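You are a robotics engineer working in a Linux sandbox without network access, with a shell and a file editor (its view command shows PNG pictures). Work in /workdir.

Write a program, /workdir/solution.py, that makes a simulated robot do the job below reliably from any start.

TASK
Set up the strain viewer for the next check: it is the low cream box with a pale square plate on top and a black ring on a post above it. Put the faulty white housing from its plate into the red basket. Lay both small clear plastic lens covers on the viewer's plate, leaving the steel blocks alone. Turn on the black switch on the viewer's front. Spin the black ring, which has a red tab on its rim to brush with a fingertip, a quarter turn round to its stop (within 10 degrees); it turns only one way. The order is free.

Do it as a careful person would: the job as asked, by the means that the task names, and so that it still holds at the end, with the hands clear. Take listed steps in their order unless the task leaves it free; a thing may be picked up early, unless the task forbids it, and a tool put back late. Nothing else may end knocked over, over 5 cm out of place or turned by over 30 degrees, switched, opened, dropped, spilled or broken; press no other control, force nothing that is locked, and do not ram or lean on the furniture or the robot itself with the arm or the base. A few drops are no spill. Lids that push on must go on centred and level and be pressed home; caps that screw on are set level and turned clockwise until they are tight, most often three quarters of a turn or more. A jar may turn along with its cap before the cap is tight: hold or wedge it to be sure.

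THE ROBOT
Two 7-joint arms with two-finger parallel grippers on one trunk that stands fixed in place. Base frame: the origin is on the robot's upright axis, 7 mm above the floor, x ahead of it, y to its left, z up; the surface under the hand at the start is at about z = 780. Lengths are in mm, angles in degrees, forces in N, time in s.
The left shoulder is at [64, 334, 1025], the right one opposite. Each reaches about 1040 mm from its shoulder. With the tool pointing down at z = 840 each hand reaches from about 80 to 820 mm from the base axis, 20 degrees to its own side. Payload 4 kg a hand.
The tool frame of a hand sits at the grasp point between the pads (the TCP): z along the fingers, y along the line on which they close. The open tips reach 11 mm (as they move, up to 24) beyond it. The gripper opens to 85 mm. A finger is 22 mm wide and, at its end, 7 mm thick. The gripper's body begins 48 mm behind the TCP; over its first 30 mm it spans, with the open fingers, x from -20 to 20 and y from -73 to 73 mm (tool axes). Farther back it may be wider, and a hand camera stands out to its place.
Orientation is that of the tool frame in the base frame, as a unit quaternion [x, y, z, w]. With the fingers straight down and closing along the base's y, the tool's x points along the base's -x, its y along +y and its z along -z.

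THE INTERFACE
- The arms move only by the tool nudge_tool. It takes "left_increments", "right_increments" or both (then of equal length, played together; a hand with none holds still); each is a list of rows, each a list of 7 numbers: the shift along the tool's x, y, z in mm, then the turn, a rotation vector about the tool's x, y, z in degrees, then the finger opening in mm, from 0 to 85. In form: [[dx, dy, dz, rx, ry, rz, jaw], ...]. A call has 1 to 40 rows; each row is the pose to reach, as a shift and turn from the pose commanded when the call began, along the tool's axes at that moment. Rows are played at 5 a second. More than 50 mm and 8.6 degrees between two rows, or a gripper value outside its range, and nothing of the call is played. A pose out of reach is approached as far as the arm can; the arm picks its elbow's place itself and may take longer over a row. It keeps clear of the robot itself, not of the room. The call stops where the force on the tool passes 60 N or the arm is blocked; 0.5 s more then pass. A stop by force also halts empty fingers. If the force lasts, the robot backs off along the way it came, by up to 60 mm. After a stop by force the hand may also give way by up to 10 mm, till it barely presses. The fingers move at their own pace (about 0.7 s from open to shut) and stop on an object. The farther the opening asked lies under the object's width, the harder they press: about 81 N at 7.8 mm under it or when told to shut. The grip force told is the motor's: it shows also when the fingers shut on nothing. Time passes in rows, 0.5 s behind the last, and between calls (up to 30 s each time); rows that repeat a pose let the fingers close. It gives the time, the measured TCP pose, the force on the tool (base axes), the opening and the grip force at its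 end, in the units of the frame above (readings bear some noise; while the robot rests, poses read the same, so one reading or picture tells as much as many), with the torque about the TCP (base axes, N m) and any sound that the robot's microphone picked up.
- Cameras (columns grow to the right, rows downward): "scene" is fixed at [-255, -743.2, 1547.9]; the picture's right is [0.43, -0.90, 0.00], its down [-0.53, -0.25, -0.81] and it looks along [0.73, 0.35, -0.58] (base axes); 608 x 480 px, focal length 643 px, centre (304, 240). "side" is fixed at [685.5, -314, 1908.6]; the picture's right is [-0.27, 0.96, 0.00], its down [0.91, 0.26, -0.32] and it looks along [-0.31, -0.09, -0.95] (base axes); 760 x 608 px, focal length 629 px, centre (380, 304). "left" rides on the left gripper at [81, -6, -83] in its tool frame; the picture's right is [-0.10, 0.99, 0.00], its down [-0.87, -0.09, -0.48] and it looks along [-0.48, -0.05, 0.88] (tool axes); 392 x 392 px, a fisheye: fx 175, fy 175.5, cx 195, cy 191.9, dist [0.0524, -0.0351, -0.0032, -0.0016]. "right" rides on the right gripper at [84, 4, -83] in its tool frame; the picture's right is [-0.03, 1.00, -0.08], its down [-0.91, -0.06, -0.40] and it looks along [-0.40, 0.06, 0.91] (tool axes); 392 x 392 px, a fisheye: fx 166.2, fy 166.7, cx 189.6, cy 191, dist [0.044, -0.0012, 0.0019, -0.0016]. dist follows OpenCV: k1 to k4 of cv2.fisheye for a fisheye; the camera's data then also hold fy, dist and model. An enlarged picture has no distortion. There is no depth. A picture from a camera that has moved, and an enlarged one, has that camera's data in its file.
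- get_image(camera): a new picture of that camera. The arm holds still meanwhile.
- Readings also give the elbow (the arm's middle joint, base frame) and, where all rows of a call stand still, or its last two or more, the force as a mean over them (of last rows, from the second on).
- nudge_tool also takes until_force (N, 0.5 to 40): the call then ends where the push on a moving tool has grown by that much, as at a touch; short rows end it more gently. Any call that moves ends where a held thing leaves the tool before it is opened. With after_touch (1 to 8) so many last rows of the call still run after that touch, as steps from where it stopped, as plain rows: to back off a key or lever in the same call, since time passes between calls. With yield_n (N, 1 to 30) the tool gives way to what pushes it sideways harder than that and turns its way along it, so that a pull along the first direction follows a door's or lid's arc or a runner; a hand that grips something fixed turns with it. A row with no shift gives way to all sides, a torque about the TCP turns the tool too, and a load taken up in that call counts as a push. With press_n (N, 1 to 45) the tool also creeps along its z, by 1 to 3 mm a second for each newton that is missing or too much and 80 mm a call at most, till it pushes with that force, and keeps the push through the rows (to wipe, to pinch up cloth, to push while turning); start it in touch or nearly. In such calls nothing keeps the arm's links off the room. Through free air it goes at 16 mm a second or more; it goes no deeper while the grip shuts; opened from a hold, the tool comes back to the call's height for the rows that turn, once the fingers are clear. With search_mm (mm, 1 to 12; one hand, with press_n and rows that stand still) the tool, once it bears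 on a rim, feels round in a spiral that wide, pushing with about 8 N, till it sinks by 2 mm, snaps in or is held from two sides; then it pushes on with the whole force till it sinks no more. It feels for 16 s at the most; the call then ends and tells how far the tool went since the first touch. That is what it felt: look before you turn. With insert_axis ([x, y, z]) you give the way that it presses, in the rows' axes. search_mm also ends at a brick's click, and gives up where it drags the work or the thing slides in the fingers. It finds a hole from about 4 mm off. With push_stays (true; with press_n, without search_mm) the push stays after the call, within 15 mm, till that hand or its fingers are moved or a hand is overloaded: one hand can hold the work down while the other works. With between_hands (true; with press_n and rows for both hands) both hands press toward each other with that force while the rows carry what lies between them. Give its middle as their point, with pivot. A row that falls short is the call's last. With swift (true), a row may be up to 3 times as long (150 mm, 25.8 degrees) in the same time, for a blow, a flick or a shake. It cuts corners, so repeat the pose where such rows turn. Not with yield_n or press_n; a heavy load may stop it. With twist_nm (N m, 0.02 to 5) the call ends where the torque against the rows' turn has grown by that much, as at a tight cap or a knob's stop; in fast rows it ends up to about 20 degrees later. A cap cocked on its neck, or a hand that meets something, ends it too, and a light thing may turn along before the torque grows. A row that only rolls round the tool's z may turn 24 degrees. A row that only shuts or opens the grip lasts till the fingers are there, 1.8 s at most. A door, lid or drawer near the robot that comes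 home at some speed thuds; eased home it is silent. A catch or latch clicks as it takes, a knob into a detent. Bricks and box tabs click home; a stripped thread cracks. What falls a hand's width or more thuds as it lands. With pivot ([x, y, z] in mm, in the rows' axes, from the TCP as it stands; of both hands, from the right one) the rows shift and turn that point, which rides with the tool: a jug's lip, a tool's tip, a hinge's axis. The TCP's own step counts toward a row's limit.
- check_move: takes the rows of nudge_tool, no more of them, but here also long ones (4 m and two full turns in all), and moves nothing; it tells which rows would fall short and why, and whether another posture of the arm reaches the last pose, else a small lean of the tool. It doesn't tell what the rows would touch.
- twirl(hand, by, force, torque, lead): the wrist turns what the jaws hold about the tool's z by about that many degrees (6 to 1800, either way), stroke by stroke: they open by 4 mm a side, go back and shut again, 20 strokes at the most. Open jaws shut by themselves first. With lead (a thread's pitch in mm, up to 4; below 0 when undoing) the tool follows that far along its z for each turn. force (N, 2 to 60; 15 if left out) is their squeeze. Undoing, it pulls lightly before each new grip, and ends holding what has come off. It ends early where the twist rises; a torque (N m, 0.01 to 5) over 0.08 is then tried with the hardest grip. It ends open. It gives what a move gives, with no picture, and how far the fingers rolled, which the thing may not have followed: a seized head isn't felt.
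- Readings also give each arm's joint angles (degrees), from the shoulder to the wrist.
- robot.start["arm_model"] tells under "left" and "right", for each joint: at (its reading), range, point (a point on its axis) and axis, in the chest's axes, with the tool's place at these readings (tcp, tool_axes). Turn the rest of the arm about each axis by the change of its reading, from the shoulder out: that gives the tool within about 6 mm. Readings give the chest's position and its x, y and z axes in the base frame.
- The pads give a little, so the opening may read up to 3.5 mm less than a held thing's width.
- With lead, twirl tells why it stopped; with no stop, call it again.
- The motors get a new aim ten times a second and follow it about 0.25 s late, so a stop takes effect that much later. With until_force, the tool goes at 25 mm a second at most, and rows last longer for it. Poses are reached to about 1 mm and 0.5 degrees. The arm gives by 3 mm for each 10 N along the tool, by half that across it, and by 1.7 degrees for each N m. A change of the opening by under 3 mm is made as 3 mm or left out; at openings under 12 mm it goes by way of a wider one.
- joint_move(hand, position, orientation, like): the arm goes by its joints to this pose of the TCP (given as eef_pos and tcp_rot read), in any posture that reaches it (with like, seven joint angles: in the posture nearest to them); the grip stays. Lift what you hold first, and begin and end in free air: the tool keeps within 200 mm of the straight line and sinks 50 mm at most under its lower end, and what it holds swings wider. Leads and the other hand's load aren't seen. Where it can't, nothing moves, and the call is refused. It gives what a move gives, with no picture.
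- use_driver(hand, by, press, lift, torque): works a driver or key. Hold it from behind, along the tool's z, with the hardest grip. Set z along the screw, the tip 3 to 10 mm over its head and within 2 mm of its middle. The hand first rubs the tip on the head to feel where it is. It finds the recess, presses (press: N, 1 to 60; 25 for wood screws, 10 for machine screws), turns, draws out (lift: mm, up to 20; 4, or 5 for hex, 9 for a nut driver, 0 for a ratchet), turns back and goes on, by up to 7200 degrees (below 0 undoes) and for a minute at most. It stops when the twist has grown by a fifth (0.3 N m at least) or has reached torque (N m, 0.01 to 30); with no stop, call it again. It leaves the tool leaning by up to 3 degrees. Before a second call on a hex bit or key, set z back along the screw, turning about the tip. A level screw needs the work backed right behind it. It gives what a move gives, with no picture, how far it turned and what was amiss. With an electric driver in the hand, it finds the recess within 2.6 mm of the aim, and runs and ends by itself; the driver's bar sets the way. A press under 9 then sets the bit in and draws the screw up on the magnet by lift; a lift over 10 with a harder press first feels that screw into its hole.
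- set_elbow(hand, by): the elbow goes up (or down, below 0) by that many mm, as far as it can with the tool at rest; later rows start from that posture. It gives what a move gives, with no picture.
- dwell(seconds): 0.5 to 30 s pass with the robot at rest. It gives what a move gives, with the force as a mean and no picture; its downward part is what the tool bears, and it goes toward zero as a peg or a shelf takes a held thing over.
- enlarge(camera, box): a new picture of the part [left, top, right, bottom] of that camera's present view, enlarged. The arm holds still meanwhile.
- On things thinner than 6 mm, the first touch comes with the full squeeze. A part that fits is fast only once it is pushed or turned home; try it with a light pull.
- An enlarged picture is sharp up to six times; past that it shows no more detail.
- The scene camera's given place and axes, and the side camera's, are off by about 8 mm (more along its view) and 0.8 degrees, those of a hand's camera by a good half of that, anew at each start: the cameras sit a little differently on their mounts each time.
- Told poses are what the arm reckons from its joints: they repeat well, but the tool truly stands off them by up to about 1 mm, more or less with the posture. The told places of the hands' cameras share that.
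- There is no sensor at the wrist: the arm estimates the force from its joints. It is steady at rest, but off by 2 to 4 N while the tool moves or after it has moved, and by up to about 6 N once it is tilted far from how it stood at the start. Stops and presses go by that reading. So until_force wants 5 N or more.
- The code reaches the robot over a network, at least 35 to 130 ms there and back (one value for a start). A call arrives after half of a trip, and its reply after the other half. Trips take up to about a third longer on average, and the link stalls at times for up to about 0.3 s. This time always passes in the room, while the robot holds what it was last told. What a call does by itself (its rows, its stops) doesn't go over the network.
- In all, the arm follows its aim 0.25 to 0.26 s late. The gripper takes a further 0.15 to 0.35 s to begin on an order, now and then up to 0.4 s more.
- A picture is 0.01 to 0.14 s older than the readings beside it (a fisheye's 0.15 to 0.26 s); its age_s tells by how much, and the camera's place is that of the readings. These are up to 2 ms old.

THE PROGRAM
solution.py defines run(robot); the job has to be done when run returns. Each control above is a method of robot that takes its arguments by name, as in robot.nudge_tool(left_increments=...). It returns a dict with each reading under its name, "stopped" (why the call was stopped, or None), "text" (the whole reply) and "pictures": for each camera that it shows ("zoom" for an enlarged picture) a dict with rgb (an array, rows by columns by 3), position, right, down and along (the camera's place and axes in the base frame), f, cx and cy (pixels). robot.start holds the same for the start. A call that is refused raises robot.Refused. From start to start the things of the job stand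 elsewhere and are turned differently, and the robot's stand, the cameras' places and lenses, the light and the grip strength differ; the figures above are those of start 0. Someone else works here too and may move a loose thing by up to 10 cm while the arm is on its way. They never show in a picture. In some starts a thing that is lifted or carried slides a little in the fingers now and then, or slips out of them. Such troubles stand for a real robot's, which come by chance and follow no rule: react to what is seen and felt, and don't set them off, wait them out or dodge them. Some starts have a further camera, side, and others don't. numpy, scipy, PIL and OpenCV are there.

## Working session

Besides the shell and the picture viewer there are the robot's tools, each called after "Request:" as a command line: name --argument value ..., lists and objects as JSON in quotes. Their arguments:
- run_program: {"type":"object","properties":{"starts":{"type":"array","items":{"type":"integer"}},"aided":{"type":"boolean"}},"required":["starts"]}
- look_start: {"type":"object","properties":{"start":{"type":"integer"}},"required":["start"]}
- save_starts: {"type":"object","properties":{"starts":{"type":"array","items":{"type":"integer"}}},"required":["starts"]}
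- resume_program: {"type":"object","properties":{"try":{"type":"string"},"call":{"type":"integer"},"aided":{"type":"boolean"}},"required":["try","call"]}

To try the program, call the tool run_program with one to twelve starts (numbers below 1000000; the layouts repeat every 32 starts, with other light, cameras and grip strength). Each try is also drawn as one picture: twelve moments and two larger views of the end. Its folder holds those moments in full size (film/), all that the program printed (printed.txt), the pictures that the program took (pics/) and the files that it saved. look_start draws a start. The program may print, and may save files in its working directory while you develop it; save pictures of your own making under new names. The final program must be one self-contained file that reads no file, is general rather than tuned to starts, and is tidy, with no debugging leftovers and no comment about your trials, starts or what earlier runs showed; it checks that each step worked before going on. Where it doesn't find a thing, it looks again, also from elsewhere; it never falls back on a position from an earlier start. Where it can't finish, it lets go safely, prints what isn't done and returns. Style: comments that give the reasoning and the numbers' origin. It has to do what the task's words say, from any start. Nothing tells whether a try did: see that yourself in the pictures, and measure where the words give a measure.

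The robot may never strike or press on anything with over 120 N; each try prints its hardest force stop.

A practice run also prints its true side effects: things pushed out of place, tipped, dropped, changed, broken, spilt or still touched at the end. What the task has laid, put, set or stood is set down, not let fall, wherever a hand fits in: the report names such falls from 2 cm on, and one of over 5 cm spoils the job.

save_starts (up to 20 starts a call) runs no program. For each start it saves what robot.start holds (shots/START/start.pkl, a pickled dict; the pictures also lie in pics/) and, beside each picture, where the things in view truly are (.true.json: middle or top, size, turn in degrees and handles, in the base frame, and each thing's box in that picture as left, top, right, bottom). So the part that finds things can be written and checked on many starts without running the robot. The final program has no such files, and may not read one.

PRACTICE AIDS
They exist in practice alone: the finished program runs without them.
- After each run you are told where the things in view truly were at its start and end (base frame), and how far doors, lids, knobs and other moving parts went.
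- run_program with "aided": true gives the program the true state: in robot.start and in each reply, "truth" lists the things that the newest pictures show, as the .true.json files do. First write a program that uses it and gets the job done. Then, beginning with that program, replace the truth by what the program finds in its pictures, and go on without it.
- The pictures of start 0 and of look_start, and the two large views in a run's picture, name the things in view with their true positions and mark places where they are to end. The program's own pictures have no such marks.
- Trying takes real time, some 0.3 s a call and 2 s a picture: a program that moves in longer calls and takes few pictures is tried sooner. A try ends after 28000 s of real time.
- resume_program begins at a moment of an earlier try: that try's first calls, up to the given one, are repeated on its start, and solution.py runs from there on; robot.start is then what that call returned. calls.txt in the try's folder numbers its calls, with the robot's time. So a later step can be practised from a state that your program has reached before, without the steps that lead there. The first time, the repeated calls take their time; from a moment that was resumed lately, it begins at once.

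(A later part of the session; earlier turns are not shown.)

Request:
run_program --starts '[228,239,204,207,215,216,217,218,220,221,223,232]'

```text
start 228: the program ran to its end; ended at 341 s after 184 calls; force stops 0; side effects: none; picture: runs/030_start228/film.png
truly, at the start (base frame, mm): faulty housing middle [539.0, -435.0, 964.0], turned 16.0 degrees; reject basket middle [316.0, -64.0, 890.0], turned 111.0 degrees; sample lens cover middle [561.0, -668.0, 866.0], turned -132.0 degrees; strain viewer stage top [510.0, -489.0, 954.0], turned -88.0 degrees; dull lens cover middle [727.0, -273.0, 866.0], turned 48.0 degrees; strain viewer switch middle [392.0, -494.0, 912.0], turned to 0.0 degrees (shut 0.0, open 90.0); strain viewer filter ring middle [502.0, -489.0, 1154.0], turned to 0.0 degrees (shut 0.0, open 90.0); thickness gauge plunger middle [470.0, 83.0, 1122.0], slid to -0.0 (shut 0.0, open 47.0); colour record sheet middle [322.0, 578.0, 858.0], its own corners [[236.0, 678.0, 858.0], [263.0, 460.0, 858.0], [408.0, 479.0, 858.0], [381.0, 696.0, 858.0]], 100% lying open
truly, at the end (base frame, mm): faulty housing middle [297.0, -18.0, 872.0], turned 112.0 degrees; reject basket middle [316.0, -64.0, 890.0], turned 111.0 degrees; sample lens cover middle [481.0, -520.0, 962.0], turned -118.0 degrees; strain viewer stage top [510.0, -489.0, 954.0], turned -88.0 degrees; dull lens cover middle [539.0, -458.0, 962.0], turned 2.0 degrees; strain viewer switch middle [392.0, -494.0, 912.0], turned to 90.0 degrees (shut 0.0, open 90.0); strain viewer filter ring middle [505.0, -492.0, 1154.0], turned to 90.0 degrees (shut 0.0, open 90.0); light booth light selector middle [472.0, 428.0, 1327.0], turned to 0.0 degrees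 (shut 0.0, open 120.0); thickness gauge plunger middle [470.0, 83.0, 1122.0], slid to -0.0 (shut 0.0, open 47.0); colour record sheet middle [322.0, 578.0, 858.0], its own corners [[236.0, 678.0, 858.0], [263.0, 460.0, 858.0], [408.0, 479.0, 858.0], [381.0, 696.0, 858.0]], 100% lying open
truly, parts that move: strain viewer switch turns from 0 (shut) to 90 (open) degrees: 0 at the start, 0 to 90 on the way, 90 at the end; strain viewer filter ring turns from 0 (shut) to 90 (open) degrees: 0 at the start, 0 to 90 on the way, 90 at the end; thickness gauge plunger slides from 0 (shut) to 47 (open) mm: -0 at the start, -0 to -0 on the way, -0 at the end; test bench third drawer slides from 0 (shut) to 359 (open) mm: 0 at the start, 0 to 0 on the way, 0 at the end; light booth light selector turns from 0 (shut) to 120 (open) degrees: 0 at the start, 0 to 0 on the way, 0 at the end
The strain viewer is set up.

start 239: the program ran to its end; ended at 363 s after 188 calls; force stops 0; side effects: none; picture: runs/030_start239/film.png
truly, at the start (base frame, mm): faulty housing middle [302.0, -669.0, 997.0], turned 30.0 degrees; reject basket middle [349.0, -941.0, 920.0], turned 10.0 degrees; sample lens cover middle [162.0, -464.0, 896.0], turned 146.0 degrees; strain viewer stage top [278.0, -725.0, 986.0], turned 96.0 degrees; dull lens cover middle [54.0, -879.0, 896.0], turned 33.0 degrees; strain viewer switch middle [399.0, -713.0, 943.0], turned to 0.0 degrees (shut 0.0, open 90.0); strain viewer filter ring middle [286.0, -725.0, 1194.0], turned to 0.0 degrees (shut 0.0, open 90.0)
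truly, at the end (base frame, mm): faulty housing middle [299.0, -975.0, 901.0], turned 40.0 degrees; reject basket middle [349.0, -941.0, 920.0], turned 10.0 degrees; sample lens cover middle [313.0, -754.0, 995.0], turned -159.0 degrees; strain viewer stage top [278.0, -725.0, 986.0], turned 96.0 degrees; dull lens cover middle [243.0, -697.0, 995.0], turned 36.0 degrees; strain viewer switch middle [399.0, -713.0, 943.0], turned to 90.0 degrees (shut 0.0, open 90.0); strain viewer filter ring middle [283.0, -722.0, 1194.0], turned to 90.0 degrees (shut 0.0, open 90.0)
truly, parts that move: strain viewer switch turns from 0 (shut) to 90 (open) degrees: 0 at the start, 0 to 90 on the way, 90 at the end; strain viewer filter ring turns from 0 (shut) to 90 (open) degrees: 0 at the start, 0 to 90 on the way, 90 at the end; test bench third drawer slides from 0 (shut) to 372 (open) mm: 0 at the start, 0 to 0 on the way, 0 at the end; thickness gauge plunger slides from 0 (shut) to 49 (open) mm: -0 at the start, -0 to -0 on the way, -0 at the end
The strain viewer is set up.

start 204: the program ran to its end; ended at 373 s after 235 calls; force stops 0; side effects: none; picture: runs/030_start204/film.png
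truly, at the start (base frame, mm): faulty housing middle [439.0, -612.0, 855.0], turned 172.0 degrees; reject basket middle [416.0, -371.0, 789.0], turned 10.0 degrees; sample lens cover middle [336.0, -785.0, 768.0], turned -53.0 degrees; strain viewer stage top [492.0, -637.0, 846.0], turned -96.0 degrees; dull lens cover middle [706.0, -528.0, 768.0], turned 72.0 degrees; strain viewer switch middle [388.0, -627.0, 809.0], turned to 0.0 degrees (shut 0.0, open 90.0); strain viewer filter ring middle [485.0, -636.0, 1024.0], turned to 0.0 degrees (shut 0.0, open 90.0); thickness gauge plunger middle [527.0, -127.0, 995.0], slid to -0.0 (shut 0.0, open 42.0); light booth light selector middle [571.0, 177.0, 1178.0], turned to 0.0 degrees (shut 0.0, open 120.0)
truly, at the end (base frame, mm): faulty housing middle [414.0, -369.0, 772.0], turned -110.0 degrees; reject basket middle [416.0, -371.0, 789.0], turned 10.0 degrees; sample lens cover middle [464.0, -660.0, 853.0], turned -51.0 degrees; strain viewer stage top [492.0, -637.0, 846.0], turned -96.0 degrees; dull lens cover middle [522.0, -613.0, 853.0], turned 54.0 degrees; strain viewer switch middle [388.0, -627.0, 809.0], turned to 90.0 degrees (shut 0.0, open 90.0); strain viewer filter ring middle [488.0, -639.0, 1024.0], turned to 90.0 degrees (shut 0.0, open 90.0); light booth light selector middle [571.0, 177.0, 1178.0], turned to 0.0 degrees (shut 0.0, open 120.0); colour record sheet middle [457.0, 328.0, 761.0], its own corners [[393.0, 426.0, 761.0], [391.0, 231.0, 761.0], [521.0, 230.0, 761.0], [523.0, 425.0, 761.0]], 100% lying open
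truly, parts that move: strain viewer switch turns from 0 (shut) to 90 (open) degrees: 0 at the start, 0 to 90 on the way, 90 at the end; strain viewer filter ring turns from 0 (shut) to 90 (open) degrees: 0 at the start, 0 to 90 on the way, 90 at the end; thickness gauge plunger slides from 0 (shut) to 42 (open) mm: -0 at the start, -0 to -0 on the way, -0 at the end; light booth light selector turns from 0 (shut) to 120 (open) degrees: 0 at the start, 0 to 0 on the way, 0 at the end; test bench third drawer slides from 0 (shut) to 320 (open) mm: 0 at the start, 0 to 0 on the way, 0 at the end
The strain viewer is set up.

start 207: the program ran to its end; ended at 1310 s after 578 calls; force stops 0; side effects: none; picture: runs/030_start207/film.png
truly, at the start (base frame, mm): faulty housing middle [302.0, -669.0, 997.0], turned 30.0 degrees; reject basket middle [349.0, -941.0, 920.0], turned 10.0 degrees; sample lens cover middle [162.0, -464.0, 896.0], turned 146.0 degrees; strain viewer stage top [278.0, -725.0, 986.0], turned 96.0 degrees; dull lens cover middle [54.0, -879.0, 896.0], turned 33.0 degrees; strain viewer switch middle [399.0, -713.0, 943.0], turned to 0.0 degrees (shut 0.0, open 90.0); strain viewer filter ring middle [286.0, -725.0, 1194.0], turned to 0.0 degrees (shut 0.0, open 90.0)
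truly, at the end (base frame, mm): faulty housing middle [301.0, -975.0, 901.0], turned 40.0 degrees; reject basket middle [349.0, -941.0, 920.0], turned 10.0 degrees; sample lens cover middle [306.0, -691.0, 995.0], turned -114.0 degrees; strain viewer stage top [278.0, -725.0, 986.0], turned 96.0 degrees; dull lens cover middle [42.0, -686.0, 905.0], turned 19.0 degrees; strain viewer switch middle [399.0, -713.0, 943.0], turned to 90.0 degrees (shut 0.0, open 90.0); strain viewer filter ring middle [283.0, -722.0, 1194.0], turned to 90.0 degrees (shut 0.0, open 90.0)
truly, parts that move: strain viewer switch turns from 0 (shut) to 90 (open) degrees: 0 at the start, 0 to 90 on the way, 90 at the end; strain viewer filter ring turns from 0 (shut) to 90 (open) degrees: 0 at the start, 0 to 90 on the way, 90 at the end; test bench third drawer slides from 0 (shut) to 372 (open) mm: 0 at the start, 0 to 0 on the way, 0 at the end; thickness gauge plunger slides from 0 (shut) to 49 (open) mm: -0 at the start, -0 to -0 on the way, -0 at the end
Trying again: the arm was stopped on its way (stopped (right hand): the held thing left the tool; the commanded pose is now the measured one).
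Could not lay one lens cover on the plate: the lens cover didn't get there in eight tries.
Could not lay one lens cover on the plate: the lens cover didn't get there in eight tries.
Not done: lay one lens cover on the plate.

start 215: the program ran to its end; ended at 325 s after 185 calls; force stops 0; side effects: none; picture: runs/030_start215/film.png
truly, at the start (base frame, mm): faulty housing middle [570.0, -383.0, 892.0], turned 124.0 degrees; reject basket middle [355.0, -155.0, 824.0], turned 123.0 degrees; sample lens cover middle [595.0, -671.0, 802.0], turned 6.0 degrees; strain viewer stage top [527.0, -455.0, 883.0], turned -83.0 degrees; dull lens cover middle [810.0, -206.0, 802.0], turned 86.0 degrees; strain viewer switch middle [420.0, -468.0, 845.0], turned to 0.0 degrees (shut 0.0, open 90.0); strain viewer filter ring middle [520.0, -456.0, 1067.0], turned to 0.0 degrees (shut 0.0, open 90.0); thickness gauge plunger middle [447.0, 67.0, 1037.0], slid to -0.0 (shut 0.0, open 43.0)
truly, at the end (base frame, mm): faulty housing middle [355.0, -154.0, 807.0], turned 33.0 degrees; reject basket middle [355.0, -155.0, 824.0], turned 123.0 degrees; sample lens cover middle [502.0, -488.0, 891.0], turned 51.0 degrees; strain viewer stage top [527.0, -455.0, 883.0], turned -83.0 degrees; dull lens cover middle [553.0, -423.0, 891.0], turned -8.0 degrees; strain viewer switch middle [420.0, -468.0, 845.0], turned to 90.0 degrees (shut 0.0, open 90.0); strain viewer filter ring middle [523.0, -458.0, 1067.0], turned to 90.0 degrees (shut 0.0, open 90.0); light booth light selector middle [423.0, 383.0, 1226.0], turned to 0.0 degrees (shut 0.0, open 120.0); colour record sheet middle [275.0, 510.0, 795.0], its own corners [[188.0, 594.0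, 795.0], [230.0, 397.0, 795.0], [361.0, 425.0, 795.0], [319.0, 622.0, 795.0]], 100% lying open
truly, parts that move: strain viewer switch turns from 0 (shut) to 90 (open) degrees: 0 at the start, 0 to 90 on the way, 90 at the end; strain viewer filter ring turns from 0 (shut) to 90 (open) degrees: 0 at the start, 0 to 90 on the way, 90 at the end; thickness gauge plunger slides from 0 (shut) to 43 (open) mm: -0 at the start, -0 to -0 on the way, -0 at the end; light booth light selector turns from 0 (shut) to 120 (open) degrees: 0 at the start, 0 to 0 on the way, 0 at the end; test bench third drawer slides from 0 (shut) to 330 (open) mm: 0 at the start, 0 to 0 on the way, 0 at the end
The strain viewer is set up.

start 216: the program ran to its end; ended at 341 s after 190 calls; force stops 0; side effects: none; picture: runs/030_start216/film.png
truly, at the start (base frame, mm): faulty housing middle [554.0, -531.0, 882.0], turned -105.0 degrees; reject basket middle [501.0, -221.0, 814.0], turned 113.0 degrees; sample lens cover middle [443.0, -596.0, 792.0], turned -104.0 degrees; strain viewer stage top [574.0, -462.0, 872.0], turned -83.0 degrees; dull lens cover middle [796.0, -280.0, 792.0], turned -56.0 degrees; strain viewer switch middle [467.0, -475.0, 834.0], turned to 0.0 degrees (shut 0.0, open 90.0); strain viewer filter ring middle [567.0, -463.0, 1055.0], turned to 0.0 degrees (shut 0.0, open 90.0); thickness gauge plunger middle [496.0, 57.0, 1026.0], slid to -0.0 (shut 0.0, open 43.0)
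truly, at the end (base frame, mm): faulty housing middle [501.0, -220.0, 797.0], turned -126.0 degrees; reject basket middle [501.0, -221.0, 814.0], turned 113.0 degrees; sample lens cover middle [551.0, -491.0, 880.0], turned -128.0 degrees; strain viewer stage top [574.0, -462.0, 872.0], turned -83.0 degrees; dull lens cover middle [600.0, -431.0, 880.0], turned -98.0 degrees; strain viewer switch middle [467.0, -475.0, 834.0], turned to 90.0 degrees (shut 0.0, open 90.0); strain viewer filter ring middle [569.0, -465.0, 1055.0], turned to 90.0 degrees (shut 0.0, open 90.0)
truly, parts that move: strain viewer switch turns from 0 (shut) to 90 (open) degrees: 0 at the start, 0 to 90 on the way, 90 at the end; strain viewer filter ring turns from 0 (shut) to 90 (open) degrees: 0 at the start, 0 to 90 on the way, 90 at the end; thickness gauge plunger slides from 0 (shut) to 43 (open) mm: -0 at the start, -0 to -0 on the way, -0 at the end; light booth light selector turns from 0 (shut) to 120 (open) degrees: 0 at the start, 0 to 0 on the way, 0 at the end; test bench third drawer slides from 0 (shut) to 328 (open) mm: 0 at the start, 0 to 0 on the way, 0 at the end
The strain viewer is set up.

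start 217: the program ran to its end; ended at 339 s after 193 calls; force stops 0; side effects: none; picture: runs/030_start217/film.png
truly, at the start (base frame, mm): faulty housing middle [550.0, -565.0, 884.0], turned 20.0 degrees; reject basket middle [398.0, -294.0, 815.0], turned 103.0 degrees; sample lens cover middle [362.0, -707.0, 794.0], turned -117.0 degrees; strain viewer stage top [497.0, -564.0, 874.0], turned -94.0 degrees; dull lens cover middle [772.0, -448.0, 794.0], turned 17.0 degrees; strain viewer switch middle [388.0, -556.0, 836.0], turned to 0.0 degrees (shut 0.0, open 90.0); strain viewer filter ring middle [489.0, -563.0, 1058.0], turned to 0.0 degrees (shut 0.0, open 90.0); thickness gauge plunger middle [517.0, -36.0, 1028.0], slid to -0.0 (shut 0.0, open 43.0)
truly, at the end (base frame, mm): faulty housing middle [382.0, -302.0, 798.0], turned -167.0 degrees; reject basket middle [399.0, -293.0, 815.0], turned 103.0 degrees; sample lens cover middle [468.0, -589.0, 882.0], turned -124.0 degrees; strain viewer stage top [497.0, -564.0, 874.0], turned -94.0 degrees; dull lens cover middle [527.0, -538.0, 882.0], turned -19.0 degrees; strain viewer switch middle [388.0, -556.0, 836.0], turned to 90.0 degrees (shut 0.0, open 90.0); strain viewer filter ring middle [492.0, -566.0, 1058.0], turned to 90.0 degrees (shut 0.0, open 90.0); colour record sheet middle [432.0, 431.0, 786.0], its own corners [[363.0, 531.0, 786.0], [367.0, 329.0, 786.0], [501.0, 332.0, 786.0], [498.0, 533.0, 786.0]], 100% lying open
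truly, parts that move: strain viewer switch turns from 0 (shut) to 90 (open) degrees: 0 at the start, 0 to 90 on the way, 90 at the end; strain viewer filter ring turns from 0 (shut) to 90 (open) degrees: 0 at the start, 0 to 90 on the way, 90 at the end; thickness gauge plunger slides from 0 (shut) to 43 (open) mm: -0 at the start, -0 to -0 on the way, -0 at the end; test bench third drawer slides from 0 (shut) to 330 (open) mm: 0 at the start, 0 to 0 on the way, 0 at the end
The strain viewer is set up.

start 218: the program ran to its end; ended at 422 s after 266 calls; force stops 0; side effects: none; picture: runs/030_start218/film.png
truly, at the start (base frame, mm): faulty housing middle [509.0, -554.0, 887.0], turned -57.0 degrees; reject basket middle [374.0, -255.0, 818.0], turned -76.0 degrees; sample lens cover middle [360.0, -810.0, 797.0], turned -35.0 degrees; strain viewer stage top [458.0, -555.0, 877.0], turned -90.0 degrees; dull lens cover middle [692.0, -496.0, 797.0], turned 91.0 degrees; strain viewer switch middle [350.0, -556.0, 839.0], turned to 0.0 degrees (shut 0.0, open 90.0); strain viewer filter ring middle [451.0, -555.0, 1062.0], turned to 0.0 degrees (shut 0.0, open 90.0); thickness gauge plunger middle [439.0, -26.0, 1032.0], slid to -0.0 (shut 0.0, open 43.0); light booth light selector middle [451.0, 291.0, 1222.0], turned to -0.0 degrees (shut 0.0, open 120.0)
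truly, at the end (base frame, mm): faulty housing middle [355.0, -257.0, 801.0], turned -175.0 degrees; reject basket middle [374.0, -255.0, 818.0], turned -76.0 degrees; sample lens cover middle [431.0, -583.0, 885.0], turned 30.0 degrees; strain viewer stage top [458.0, -555.0, 877.0], turned -90.0 degrees; dull lens cover middle [486.0, -528.0, 885.0], turned 61.0 degrees; strain viewer switch middle [350.0, -556.0, 839.0], turned to 90.0 degrees (shut 0.0, open 90.0); strain viewer filter ring middle [454.0, -557.0, 1062.0], turned to 90.0 degrees (shut 0.0, open 90.0); light booth light selector middle [451.0, 291.0, 1222.0], turned to -0.0 degrees (shut 0.0, open 120.0)
truly, parts that move: strain viewer switch turns from 0 (shut) to 90 (open) degrees: 0 at the start, 0 to 90 on the way, 90 at the end; strain viewer filter ring turns from 0 (shut) to 90 (open) degrees: 0 at the start, 0 to 90 on the way, 90 at the end; thickness gauge plunger slides from 0 (shut) to 43 (open) mm: -0 at the start, -0 to -0 on the way, -0 at the end; light booth light selector turns from 0 (shut) to 120 (open) degrees: -0 at the start, -0 to -0 on the way, -0 at the end; test bench third drawer slides from 0 (shut) to 331 (open) mm: 0 at the start, 0 to 0 on the way, 0 at the end
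The strain viewer is set up.

start 220: the program ran to its end; ended at 346 s after 197 calls; force stops 0; side effects: none; picture: runs/030_start220/film.png
truly, at the start (base frame, mm): faulty housing middle [393.0, -620.0, 985.0], turned -121.0 degrees; reject basket middle [311.0, -302.0, 910.0], turned 69.0 degrees; sample lens cover middle [349.0, -861.0, 886.0], turned 142.0 degrees; strain viewer stage top [441.0, -598.0, 975.0], turned -96.0 degrees; dull lens cover middle [657.0, -483.0, 886.0], turned -174.0 degrees; strain viewer switch middle [322.0, -586.0, 933.0], turned to 0.0 degrees (shut 0.0, open 90.0); strain viewer filter ring middle [433.0, -597.0, 1178.0], turned to 0.0 degrees (shut 0.0, open 90.0); colour record sheet middle [408.0, 502.0, 878.0], its own corners [[336.0, 615.0, 878.0], [332.0, 392.0, 878.0], [480.0, 390.0, 878.0], [484.0, 612.0, 878.0]], 100% lying open; thickness gauge plunger middle [484.0, -17.0, 1145.0], slid to -0.0 (shut 0.0, open 48.0); test bench third drawer middle [352.0, -578.0, 744.0], slid to 0.0 (shut 0.0, open 365.0)
truly, at the end (base frame, mm): faulty housing middle [331.0, -312.0, 891.0], turned -21.0 degrees; reject basket middle [311.0, -302.0, 910.0], turned 69.0 degrees; sample lens cover middle [407.0, -626.0, 983.0], turned -171.0 degrees; strain viewer stage top [441.0, -598.0, 975.0], turned -96.0 degrees; dull lens cover middle [473.0, -573.0, 983.0], turned 158.0 degrees; strain viewer switch middle [322.0, -586.0, 933.0], turned to 90.0 degrees (shut 0.0, open 90.0); strain viewer filter ring middle [435.0, -600.0, 1178.0], turned to 90.0 degrees (shut 0.0, open 90.0); light booth light selector middle [536.0, 329.0, 1354.0], turned to 0.0 degrees (shut 0.0, open 120.0);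 colour record sheet middle [408.0, 502.0, 878.0], its own corners [[336.0, 615.0, 878.0], [332.0, 392.0, 878.0], [480.0, 390.0, 878.0], [484.0, 612.0, 878.0]], 100% lying open; thickness gauge plunger middle [484.0, -17.0, 1145.0], slid to -0.0 (shut 0.0, open 48.0)
truly, parts that move: strain viewer switch turns from 0 (shut) to 90 (open) degrees: 0 at the start, 0 to 90 on the way, 90 at the end; strain viewer filter ring turns from 0 (shut) to 90 (open) degrees: 0 at the start, 0 to 90 on the way, 90 at the end; thickness gauge plunger slides from 0 (shut) to 48 (open) mm: -0 at the start, -0 to -0 on the way, -0 at the end; test bench third drawer slides from 0 (shut) to 365 (open) mm: 0 at the start, 0 to 0 on the way, 0 at the end; light booth light selector turns from 0 (shut) to 120 (open) degrees: 0 at the start, 0 to 0 on the way, 0 at the end
The strain viewer is set up.

start 221: the program ran to its end; ended at 367 s after 214 calls; force stops 0; side effects: none; picture: runs/030_start221/film.png
truly, at the start (base frame, mm): faulty housing middle [438.0, -633.0, 990.0], turned -25.0 degrees; reject basket middle [400.0, -300.0, 914.0], turned 92.0 degrees; sample lens cover middle [293.0, -780.0, 890.0], turned -142.0 degrees; strain viewer stage top [471.0, -605.0, 980.0], turned -94.0 degrees; dull lens cover middle [677.0, -374.0, 890.0], turned 64.0 degrees; strain viewer switch middle [351.0, -595.0, 937.0], turned to 0.0 degrees (shut 0.0, open 90.0); strain viewer filter ring middle [463.0, -604.0, 1184.0], turned to 0.0 degrees (shut 0.0, open 90.0); colour record sheet middle [406.0, 499.0, 882.0], its own corners [[330.0, 610.0, 882.0], [333.0, 386.0, 882.0], [481.0, 388.0, 882.0], [479.0, 611.0, 882.0]], 100% lying open;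 thickness gauge plunger middle [497.0, -20.0, 1150.0], slid to -0.0 (shut 0.0, open 48.0); duster middle [732.0, -233.0, 882.0], its own corners [[826.0, -145.0, 883.0], [649.0, -138.0, 883.0], [640.0, -316.0, 883.0], [818.0, -323.0, 883.0]], 100% lying open
truly, at the end (base frame, mm): faulty housing middle [418.0, -242.0, 896.0], turned 62.0 degrees; reject basket middle [400.0, -300.0, 914.0], turned 92.0 degrees; sample lens cover middle [437.0, -633.0, 988.0], turned -139.0 degrees; strain viewer stage top [471.0, -605.0, 980.0], turned -94.0 degrees; dull lens cover middle [504.0, -577.0, 988.0], turned 11.0 degrees; strain viewer switch middle [351.0, -595.0, 937.0], turned to 90.0 degrees (shut 0.0, open 90.0); strain viewer filter ring middle [465.0, -607.0, 1184.0], turned to 90.0 degrees (shut 0.0, open 90.0); colour record sheet middle [406.0, 499.0, 882.0], its own corners [[330.0, 610.0, 882.0], [333.0, 386.0, 882.0], [481.0, 388.0, 882.0], [479.0, 611.0, 882.0]], 100% lying open; thickness gauge plunger middle [497.0, -20.0, 1150.0], slid to -0.0 (shut 0.0, open 48.0)
truly, parts that move: strain viewer switch turns from 0 (shut) to 90 (open) degrees: 0 at the start, 0 to 90 on the way, 90 at the end; strain viewer filter ring turns from 0 (shut) to 90 (open) degrees: 0 at the start, 0 to 90 on the way, 90 at the end; thickness gauge plunger slides from 0 (shut) to 48 (open) mm: -0 at the start, -0 to -0 on the way, -0 at the end; test bench third drawer slides from 0 (shut) to 366 (open) mm: 0 at the start, 0 to 0 on the way, 0 at the end
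The strain viewer is set up.

start 223: the program ran to its end; ended at 366 s after 224 calls; force stops 0; side effects: none; picture: runs/030_start223/film.png
truly, at the start (base frame, mm): faulty housing middle [456.0, -585.0, 884.0], turned -152.0 degrees; reject basket middle [288.0, -150.0, 815.0], turned -93.0 degrees; sample lens cover middle [413.0, -750.0, 793.0], turned 142.0 degrees; strain viewer stage top [458.0, -553.0, 874.0], turned -91.0 degrees; dull lens cover middle [644.0, -324.0, 793.0], turned -31.0 degrees; strain viewer switch middle [349.0, -551.0, 836.0], turned to 0.0 degrees (shut 0.0, open 90.0); strain viewer filter ring middle [451.0, -553.0, 1060.0], turned to 0.0 degrees (shut 0.0, open 90.0); thickness gauge plunger middle [454.0, -22.0, 1030.0], slid to -0.0 (shut 0.0, open 43.0); light booth light selector middle [476.0, 297.0, 1220.0], turned to -0.0 degrees (shut 0.0, open 120.0)
truly, at the end (base frame, mm): faulty housing middle [287.0, -153.0, 798.0], turned -3.0 degrees; reject basket middle [288.0, -150.0, 815.0], turned -93.0 degrees; sample lens cover middle [430.0, -581.0, 882.0], turned 164.0 degrees; strain viewer stage top [458.0, -553.0, 874.0], turned -91.0 degrees; dull lens cover middle [487.0, -526.0, 882.0], turned -91.0 degrees; strain viewer switch middle [349.0, -551.0, 836.0], turned to 90.0 degrees (shut 0.0, open 90.0); strain viewer filter ring middle [453.0, -555.0, 1060.0], turned to 90.0 degrees (shut 0.0, open 90.0); light booth light selector middle [476.0, 297.0, 1220.0], turned to -0.0 degrees (shut 0.0, open 120.0); colour record sheet middle [346.0, 445.0, 786.0], its own corners [[272.0, 542.0, 786.0], [285.0, 339.0, 786.0], [420.0, 348.0, 786.0], [407.0, 550.0, 786.0]], 100%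 lying open
truly, parts that move: strain viewer switch turns from 0 (shut) to 90 (open) degrees: 0 at the start, 0 to 90 on the way, 90 at the end; strain viewer filter ring turns from 0 (shut) to 90 (open) degrees: 0 at the start, 0 to 90 on the way, 90 at the end; thickness gauge plunger slides from 0 (shut) to 43 (open) mm: -0 at the start, -0 to -0 on the way, -0 at the end; light booth light selector turns from 0 (shut) to 120 (open) degrees: -0 at the start, -0 to -0 on the way, -0 at the end; test bench third drawer slides from 0 (shut) to 333 (open) mm: 0 at the start, 0 to 0 on the way, 0 at the end
The strain viewer is set up.

start 232: the program ran to its end; ended at 327 s after 199 calls; force stops 0; side effects: none; picture: runs/030_start232/film.png
truly, at the start (base frame, mm): faulty housing middle [444.0, -672.0, 958.0], turned -30.0 degrees; reject basket middle [323.0, -277.0, 883.0], turned -88.0 degrees; sample lens cover middle [278.0, -647.0, 860.0], turned 139.0 degrees; strain viewer stage top [489.0, -603.0, 947.0], turned -91.0 degrees; dull lens cover middle [850.0, -319.0, 860.0], turned -31.0 degrees; strain viewer switch middle [372.0, -602.0, 906.0], turned to 0.0 degrees (shut 0.0, open 90.0); strain viewer filter ring middle [481.0, -603.0, 1146.0], turned to 0.0 degrees (shut 0.0, open 90.0); colour record sheet middle [355.0, 466.0, 852.0], its own corners [[274.0, 569.0, 852.0], [291.0, 352.0, 852.0], [436.0, 363.0, 852.0], [419.0, 580.0, 852.0]], 100% lying open; thickness gauge plunger middle [477.0, -33.0, 1114.0], slid to -0.0 (shut 0.0, open 47.0)
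truly, at the end (base frame, mm): faulty housing middle [322.0, -277.0, 865.0], turned 92.0 degrees; reject basket middle [323.0, -277.0, 883.0], turned -88.0 degrees; sample lens cover middle [459.0, -632.0, 955.0], turned 134.0 degrees; strain viewer stage top [489.0, -603.0, 947.0], turned -91.0 degrees; dull lens cover middle [519.0, -573.0, 955.0], turned -105.0 degrees; strain viewer switch middle [372.0, -602.0, 906.0], turned to 90.0 degrees (shut 0.0, open 90.0); strain viewer filter ring middle [484.0, -606.0, 1146.0], turned to 90.0 degrees (shut 0.0, open 90.0); colour record sheet middle [355.0, 466.0, 852.0], its own corners [[274.0, 569.0, 852.0], [291.0, 352.0, 852.0], [436.0, 363.0, 852.0], [419.0, 580.0, 852.0]], 100% lying open; thickness gauge plunger middle [477.0, -33.0, 1114.0], slid to -0.0 (shut 0.0, open 47.0)
truly, parts that move: strain viewer switch turns from 0 (shut) to 90 (open) degrees: 0 at the start, 0 to 90 on the way, 90 at the end; strain viewer filter ring turns from 0 (shut) to 90 (open) degrees: 0 at the start, 0 to 90 on the way, 90 at the end; thickness gauge plunger slides from 0 (shut) to 47 (open) mm: -0 at the start, -0 to -0 on the way, -0 at the end; test bench third drawer slides from 0 (shut) to 357 (open) mm: 0 at the start, 0 to 0 on the way, 0 at the end
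The strain viewer is set up.
```

```bash
cd /workdir && sed -n '28,130p' runs/030_start207/trace.txt | grep -v measure_viewer | cut -c1-170
```

```text
131 #41 find_near True hous at [  2.9 232.7   4. ] yaw 35 sh 1 [0.31, 0.4] cpu 1
131 #43 confirm True lens at [221.  122.7  -1.4] yaw 208 sh 0 [0.0, 0.63] cpu 0
137 #45 find_near True lens at [220.2 121.2   0.4] yaw 208 sh 0 [0.74] cpu 0
137 #45 plan_transfer 7.7 tilt 30 w 58  cpu 17
157 #45 set_jaw 72.7 73.3  cpu 0
166 #46 confirm True lens at [220.4 121.6  -0.8] yaw 208 sh 0 [0.57] cpu 0
170 #46 stroke 0.1  cpu 0
173 #46 set_jaw 53.2 56.0  cpu 0
192 #46   ! joint_move stopped (right hand): the held thing left the tool; the commanded pose is now the measured F [1.3, 1.9, 1.0] w 53.8 dq 8 []
194 #46 set_jaw 72.7 73.0  cpu 0
196 #46 set_jaw 85.0 85.1  cpu 0
200 #50 find_near True lens at [201.9 -36.9  -0.1] yaw 192 sh 2 [0.31, 0.62] cpu 1
200 #50 plan_transfer None  cpu 0
200 #50 plan_transfer None  cpu 0
200 #50 plan_push [225.3 -51.9  -0.1]  cpu 78
235 #50 set_jaw 0.0 0.0  cpu 0
244 #51 confirm True lens at [202.1 -36.4  -0.7] yaw 192 sh 2 [0.61] cpu 0
249 #51 stroke 0.3  cpu 0
254 #51 set_jaw 85.0 85.1  cpu 0
256 #53 find_near True lens at [211.8 -53.5  -0.1] yaw 194 sh 2 [0.7] cpu 0
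256 #53 plan_transfer None  cpu 0
256 #53 plan_transfer None  cpu 0
256 #53 plan_push [248.1 -89.2  -0.1]  cpu 64
290 #53 set_jaw 0.0 0.0  cpu 0
295 #54 confirm True lens at [212.3 -53.5  -0.1] yaw 193 sh 2 [0.57] cpu 0
300 #54   ! nudge_tool stopped in row 21 (right hand): the force on the tool changed by as much as was asked; the F [0.3, -1.7, -1.5] w 0.0 dq 0 []
300 #54 stroke 47.0  cpu 0
305 #54 set_jaw 85.0 85.1  cpu 0
308 #57 find_near True lens at [214.2 -57.5  -0.1] yaw 193 sh 2 [0.08, 0.7] cpu 1
308 #57 plan_transfer None  cpu 0
308 #57 plan_transfer None  cpu 0
308 #57 plan_push [186.4 -59.1  -0.1]  cpu 66
342 #57 set_jaw 0.0 0.0  cpu 0
346 #58 confirm True lens at [214.1 -57.5  -0.6] yaw 193 sh 2 [0.48] cpu 0
351 #58   ! nudge_tool stopped in row 19 (right hand): the force on the tool changed by as much as was asked; the F [-2.5, 1.9, -0.8] w 0.0 dq 0 []
351 #58 stroke 27.3  cpu 0
356 #58 set_jaw 85.0 85.1  cpu 0
364 #61 find_near True lens at [213.8 -57.7  -0. ] yaw 194 sh 2 [0.24, 0.46] cpu 1
364 #61 plan_transfer None  cpu 0
364 #61 plan_transfer None  cpu 0
364 #61 plan_push [210.7 -85.3  -0. ]  cpu 65
398 #61 set_jaw 0.0 0.0  cpu 0
405 #62 confirm True lens at [213.9 -57.6  -0.2] yaw 194 sh 2 [0.65] cpu 0
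410 #62   ! nudge_tool stopped in row 19 (right hand): the force on the tool changed by as much as was asked; the F [1.0, -0.5, -1.3] w 0.0 dq 0 []
410 #62 stroke 29.1  cpu 0
414 #62 set_jaw 85.0 84.8  cpu 0
420 #65 find_near False lens at [210.7 -85.3  -0. ] yaw 194 sh 2 [0.1, 0.16] cpu 1
420 #114 find_anywhere False lens at [210.7 -85.3  -0. ] yaw 194 sh 2 43 tiles [0.31, 0.28, 0.26, 0.24] cpu 26
464 #117 find_near True lens at [214.3 -57.5  -0.1] yaw 193 sh 2 [0.16, 0.61] cpu 1
464 #117 plan_transfer None  cpu 0
464 #117 plan_transfer None  cpu 0
464 #117 plan_push [186.6 -59.2  -0.1]  cpu 61
498 #117 set_jaw 0.0 0.0  cpu 0
504 #118 confirm True lens at [213.9 -57.1  -0.7] yaw 193 sh 2 [0.67] cpu 0
508 #118   ! nudge_tool stopped in row 20 (right hand): the force on the tool changed by as much as was asked; the F [-1.3, 0.7, -1.0] w 0.0 dq 0 []
508 #118 stroke 27.1  cpu 0
513 #118 set_jaw 85.0 85.1  cpu 0
518 #122 find_near False lens at [186.6 -59.2  -0.1] yaw 193 sh 2 [0.06, 0.34] cpu 1
518 #162 find_near True lens at [214.1 -57.1  -0.2] yaw 193 sh 2 [0.66] cpu 0
518 #162 find_anywhere True lens at [214.1 -57.1  -0.2] yaw 193 sh 2 39 tiles [0.66, 0.39, 0.29, 0.26] cpu 22
551 #165 find_near True lens at [212.7 -58.4  -0.1] yaw 194 sh 2 [0.45, 0.42] cpu 1
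551 #165 plan_transfer None  cpu 0
551 #165 plan_transfer None  cpu 0
551 #165 plan_push [209.8 -86.   -0.1]  cpu 55
585 #165 set_jaw 0.0 0.0  cpu 0
592 #166 confirm True lens at [213.9 -57.8  -1. ] yaw 194 sh 2 [0.59] cpu 0
597 #166   ! nudge_tool stopped in row 20 (right hand): the force on the tool changed by as much as was asked; the F [-0.6, -0.1, -1.6] w 0.0 dq 0 []
597 #166 stroke 27.7  cpu 0
601 #166 set_jaw 85.0 85.1  cpu 0
605 #170 find_near True lens at [214.5 -57.5  -0.1] yaw 194 sh 2 [0.22, 0.64] cpu 1
605 #170 plan_transfer None  cpu 0
605 #170 plan_transfer None  cpu 0
605 #170 plan_push [186.7 -59.2  -0.1]  cpu 62
639 #170 set_jaw 0.0 0.0  cpu 0
643 #171 confirm True lens at [213.9 -57.4  -0.8] yaw 194 sh 2 [0.34] cpu 0
648 #171   ! nudge_tool stopped in row 20 (right hand): the force on the tool changed by as much as was asked; the F [-2.7, 0.1, -0.6] w 0.0 dq 0 []
648 #171 stroke 26.2  cpu 0
651 #172 confirm True lens at [  84.2 -251.1   -0.1] yaw 319 sh 0 [0.48] cpu 0
654 #172 set_jaw 85.0 85.1  cpu 0
659 #174 find_near True lens at [  83.7 -249.8   -0.4] yaw 320 sh 1 [0.58] cpu 0
659 #174 plan_transfer 7.2 tilt 37 w 38  cpu 7
670 #174 set_jaw 53.5 53.1  cpu 0
682 #175 confirm True lens at [  83.  -250.7   -0.4] yaw 322 sh 1 [0.36] cpu 0
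686 #175 stroke 0.3  cpu 0
689 #175 set_jaw 34.0 36.8  cpu 0
705 #175   ! nudge_tool stopped in row 10 (right hand): the force on the tool changed by as much as was asked; the F [-0.7, 1.6, -1.3] w 36.8 dq 0 []
705 #175 stroke 7.8  cpu 0
707 #175 set_jaw 53.5 53.8  cpu 0
711 #175 set_jaw 85.0 85.1  cpu 0
715 #178 find_near True lens at [-29.  -29.4  92. ] yaw 239 sh 0 [0.57] cpu 0
```

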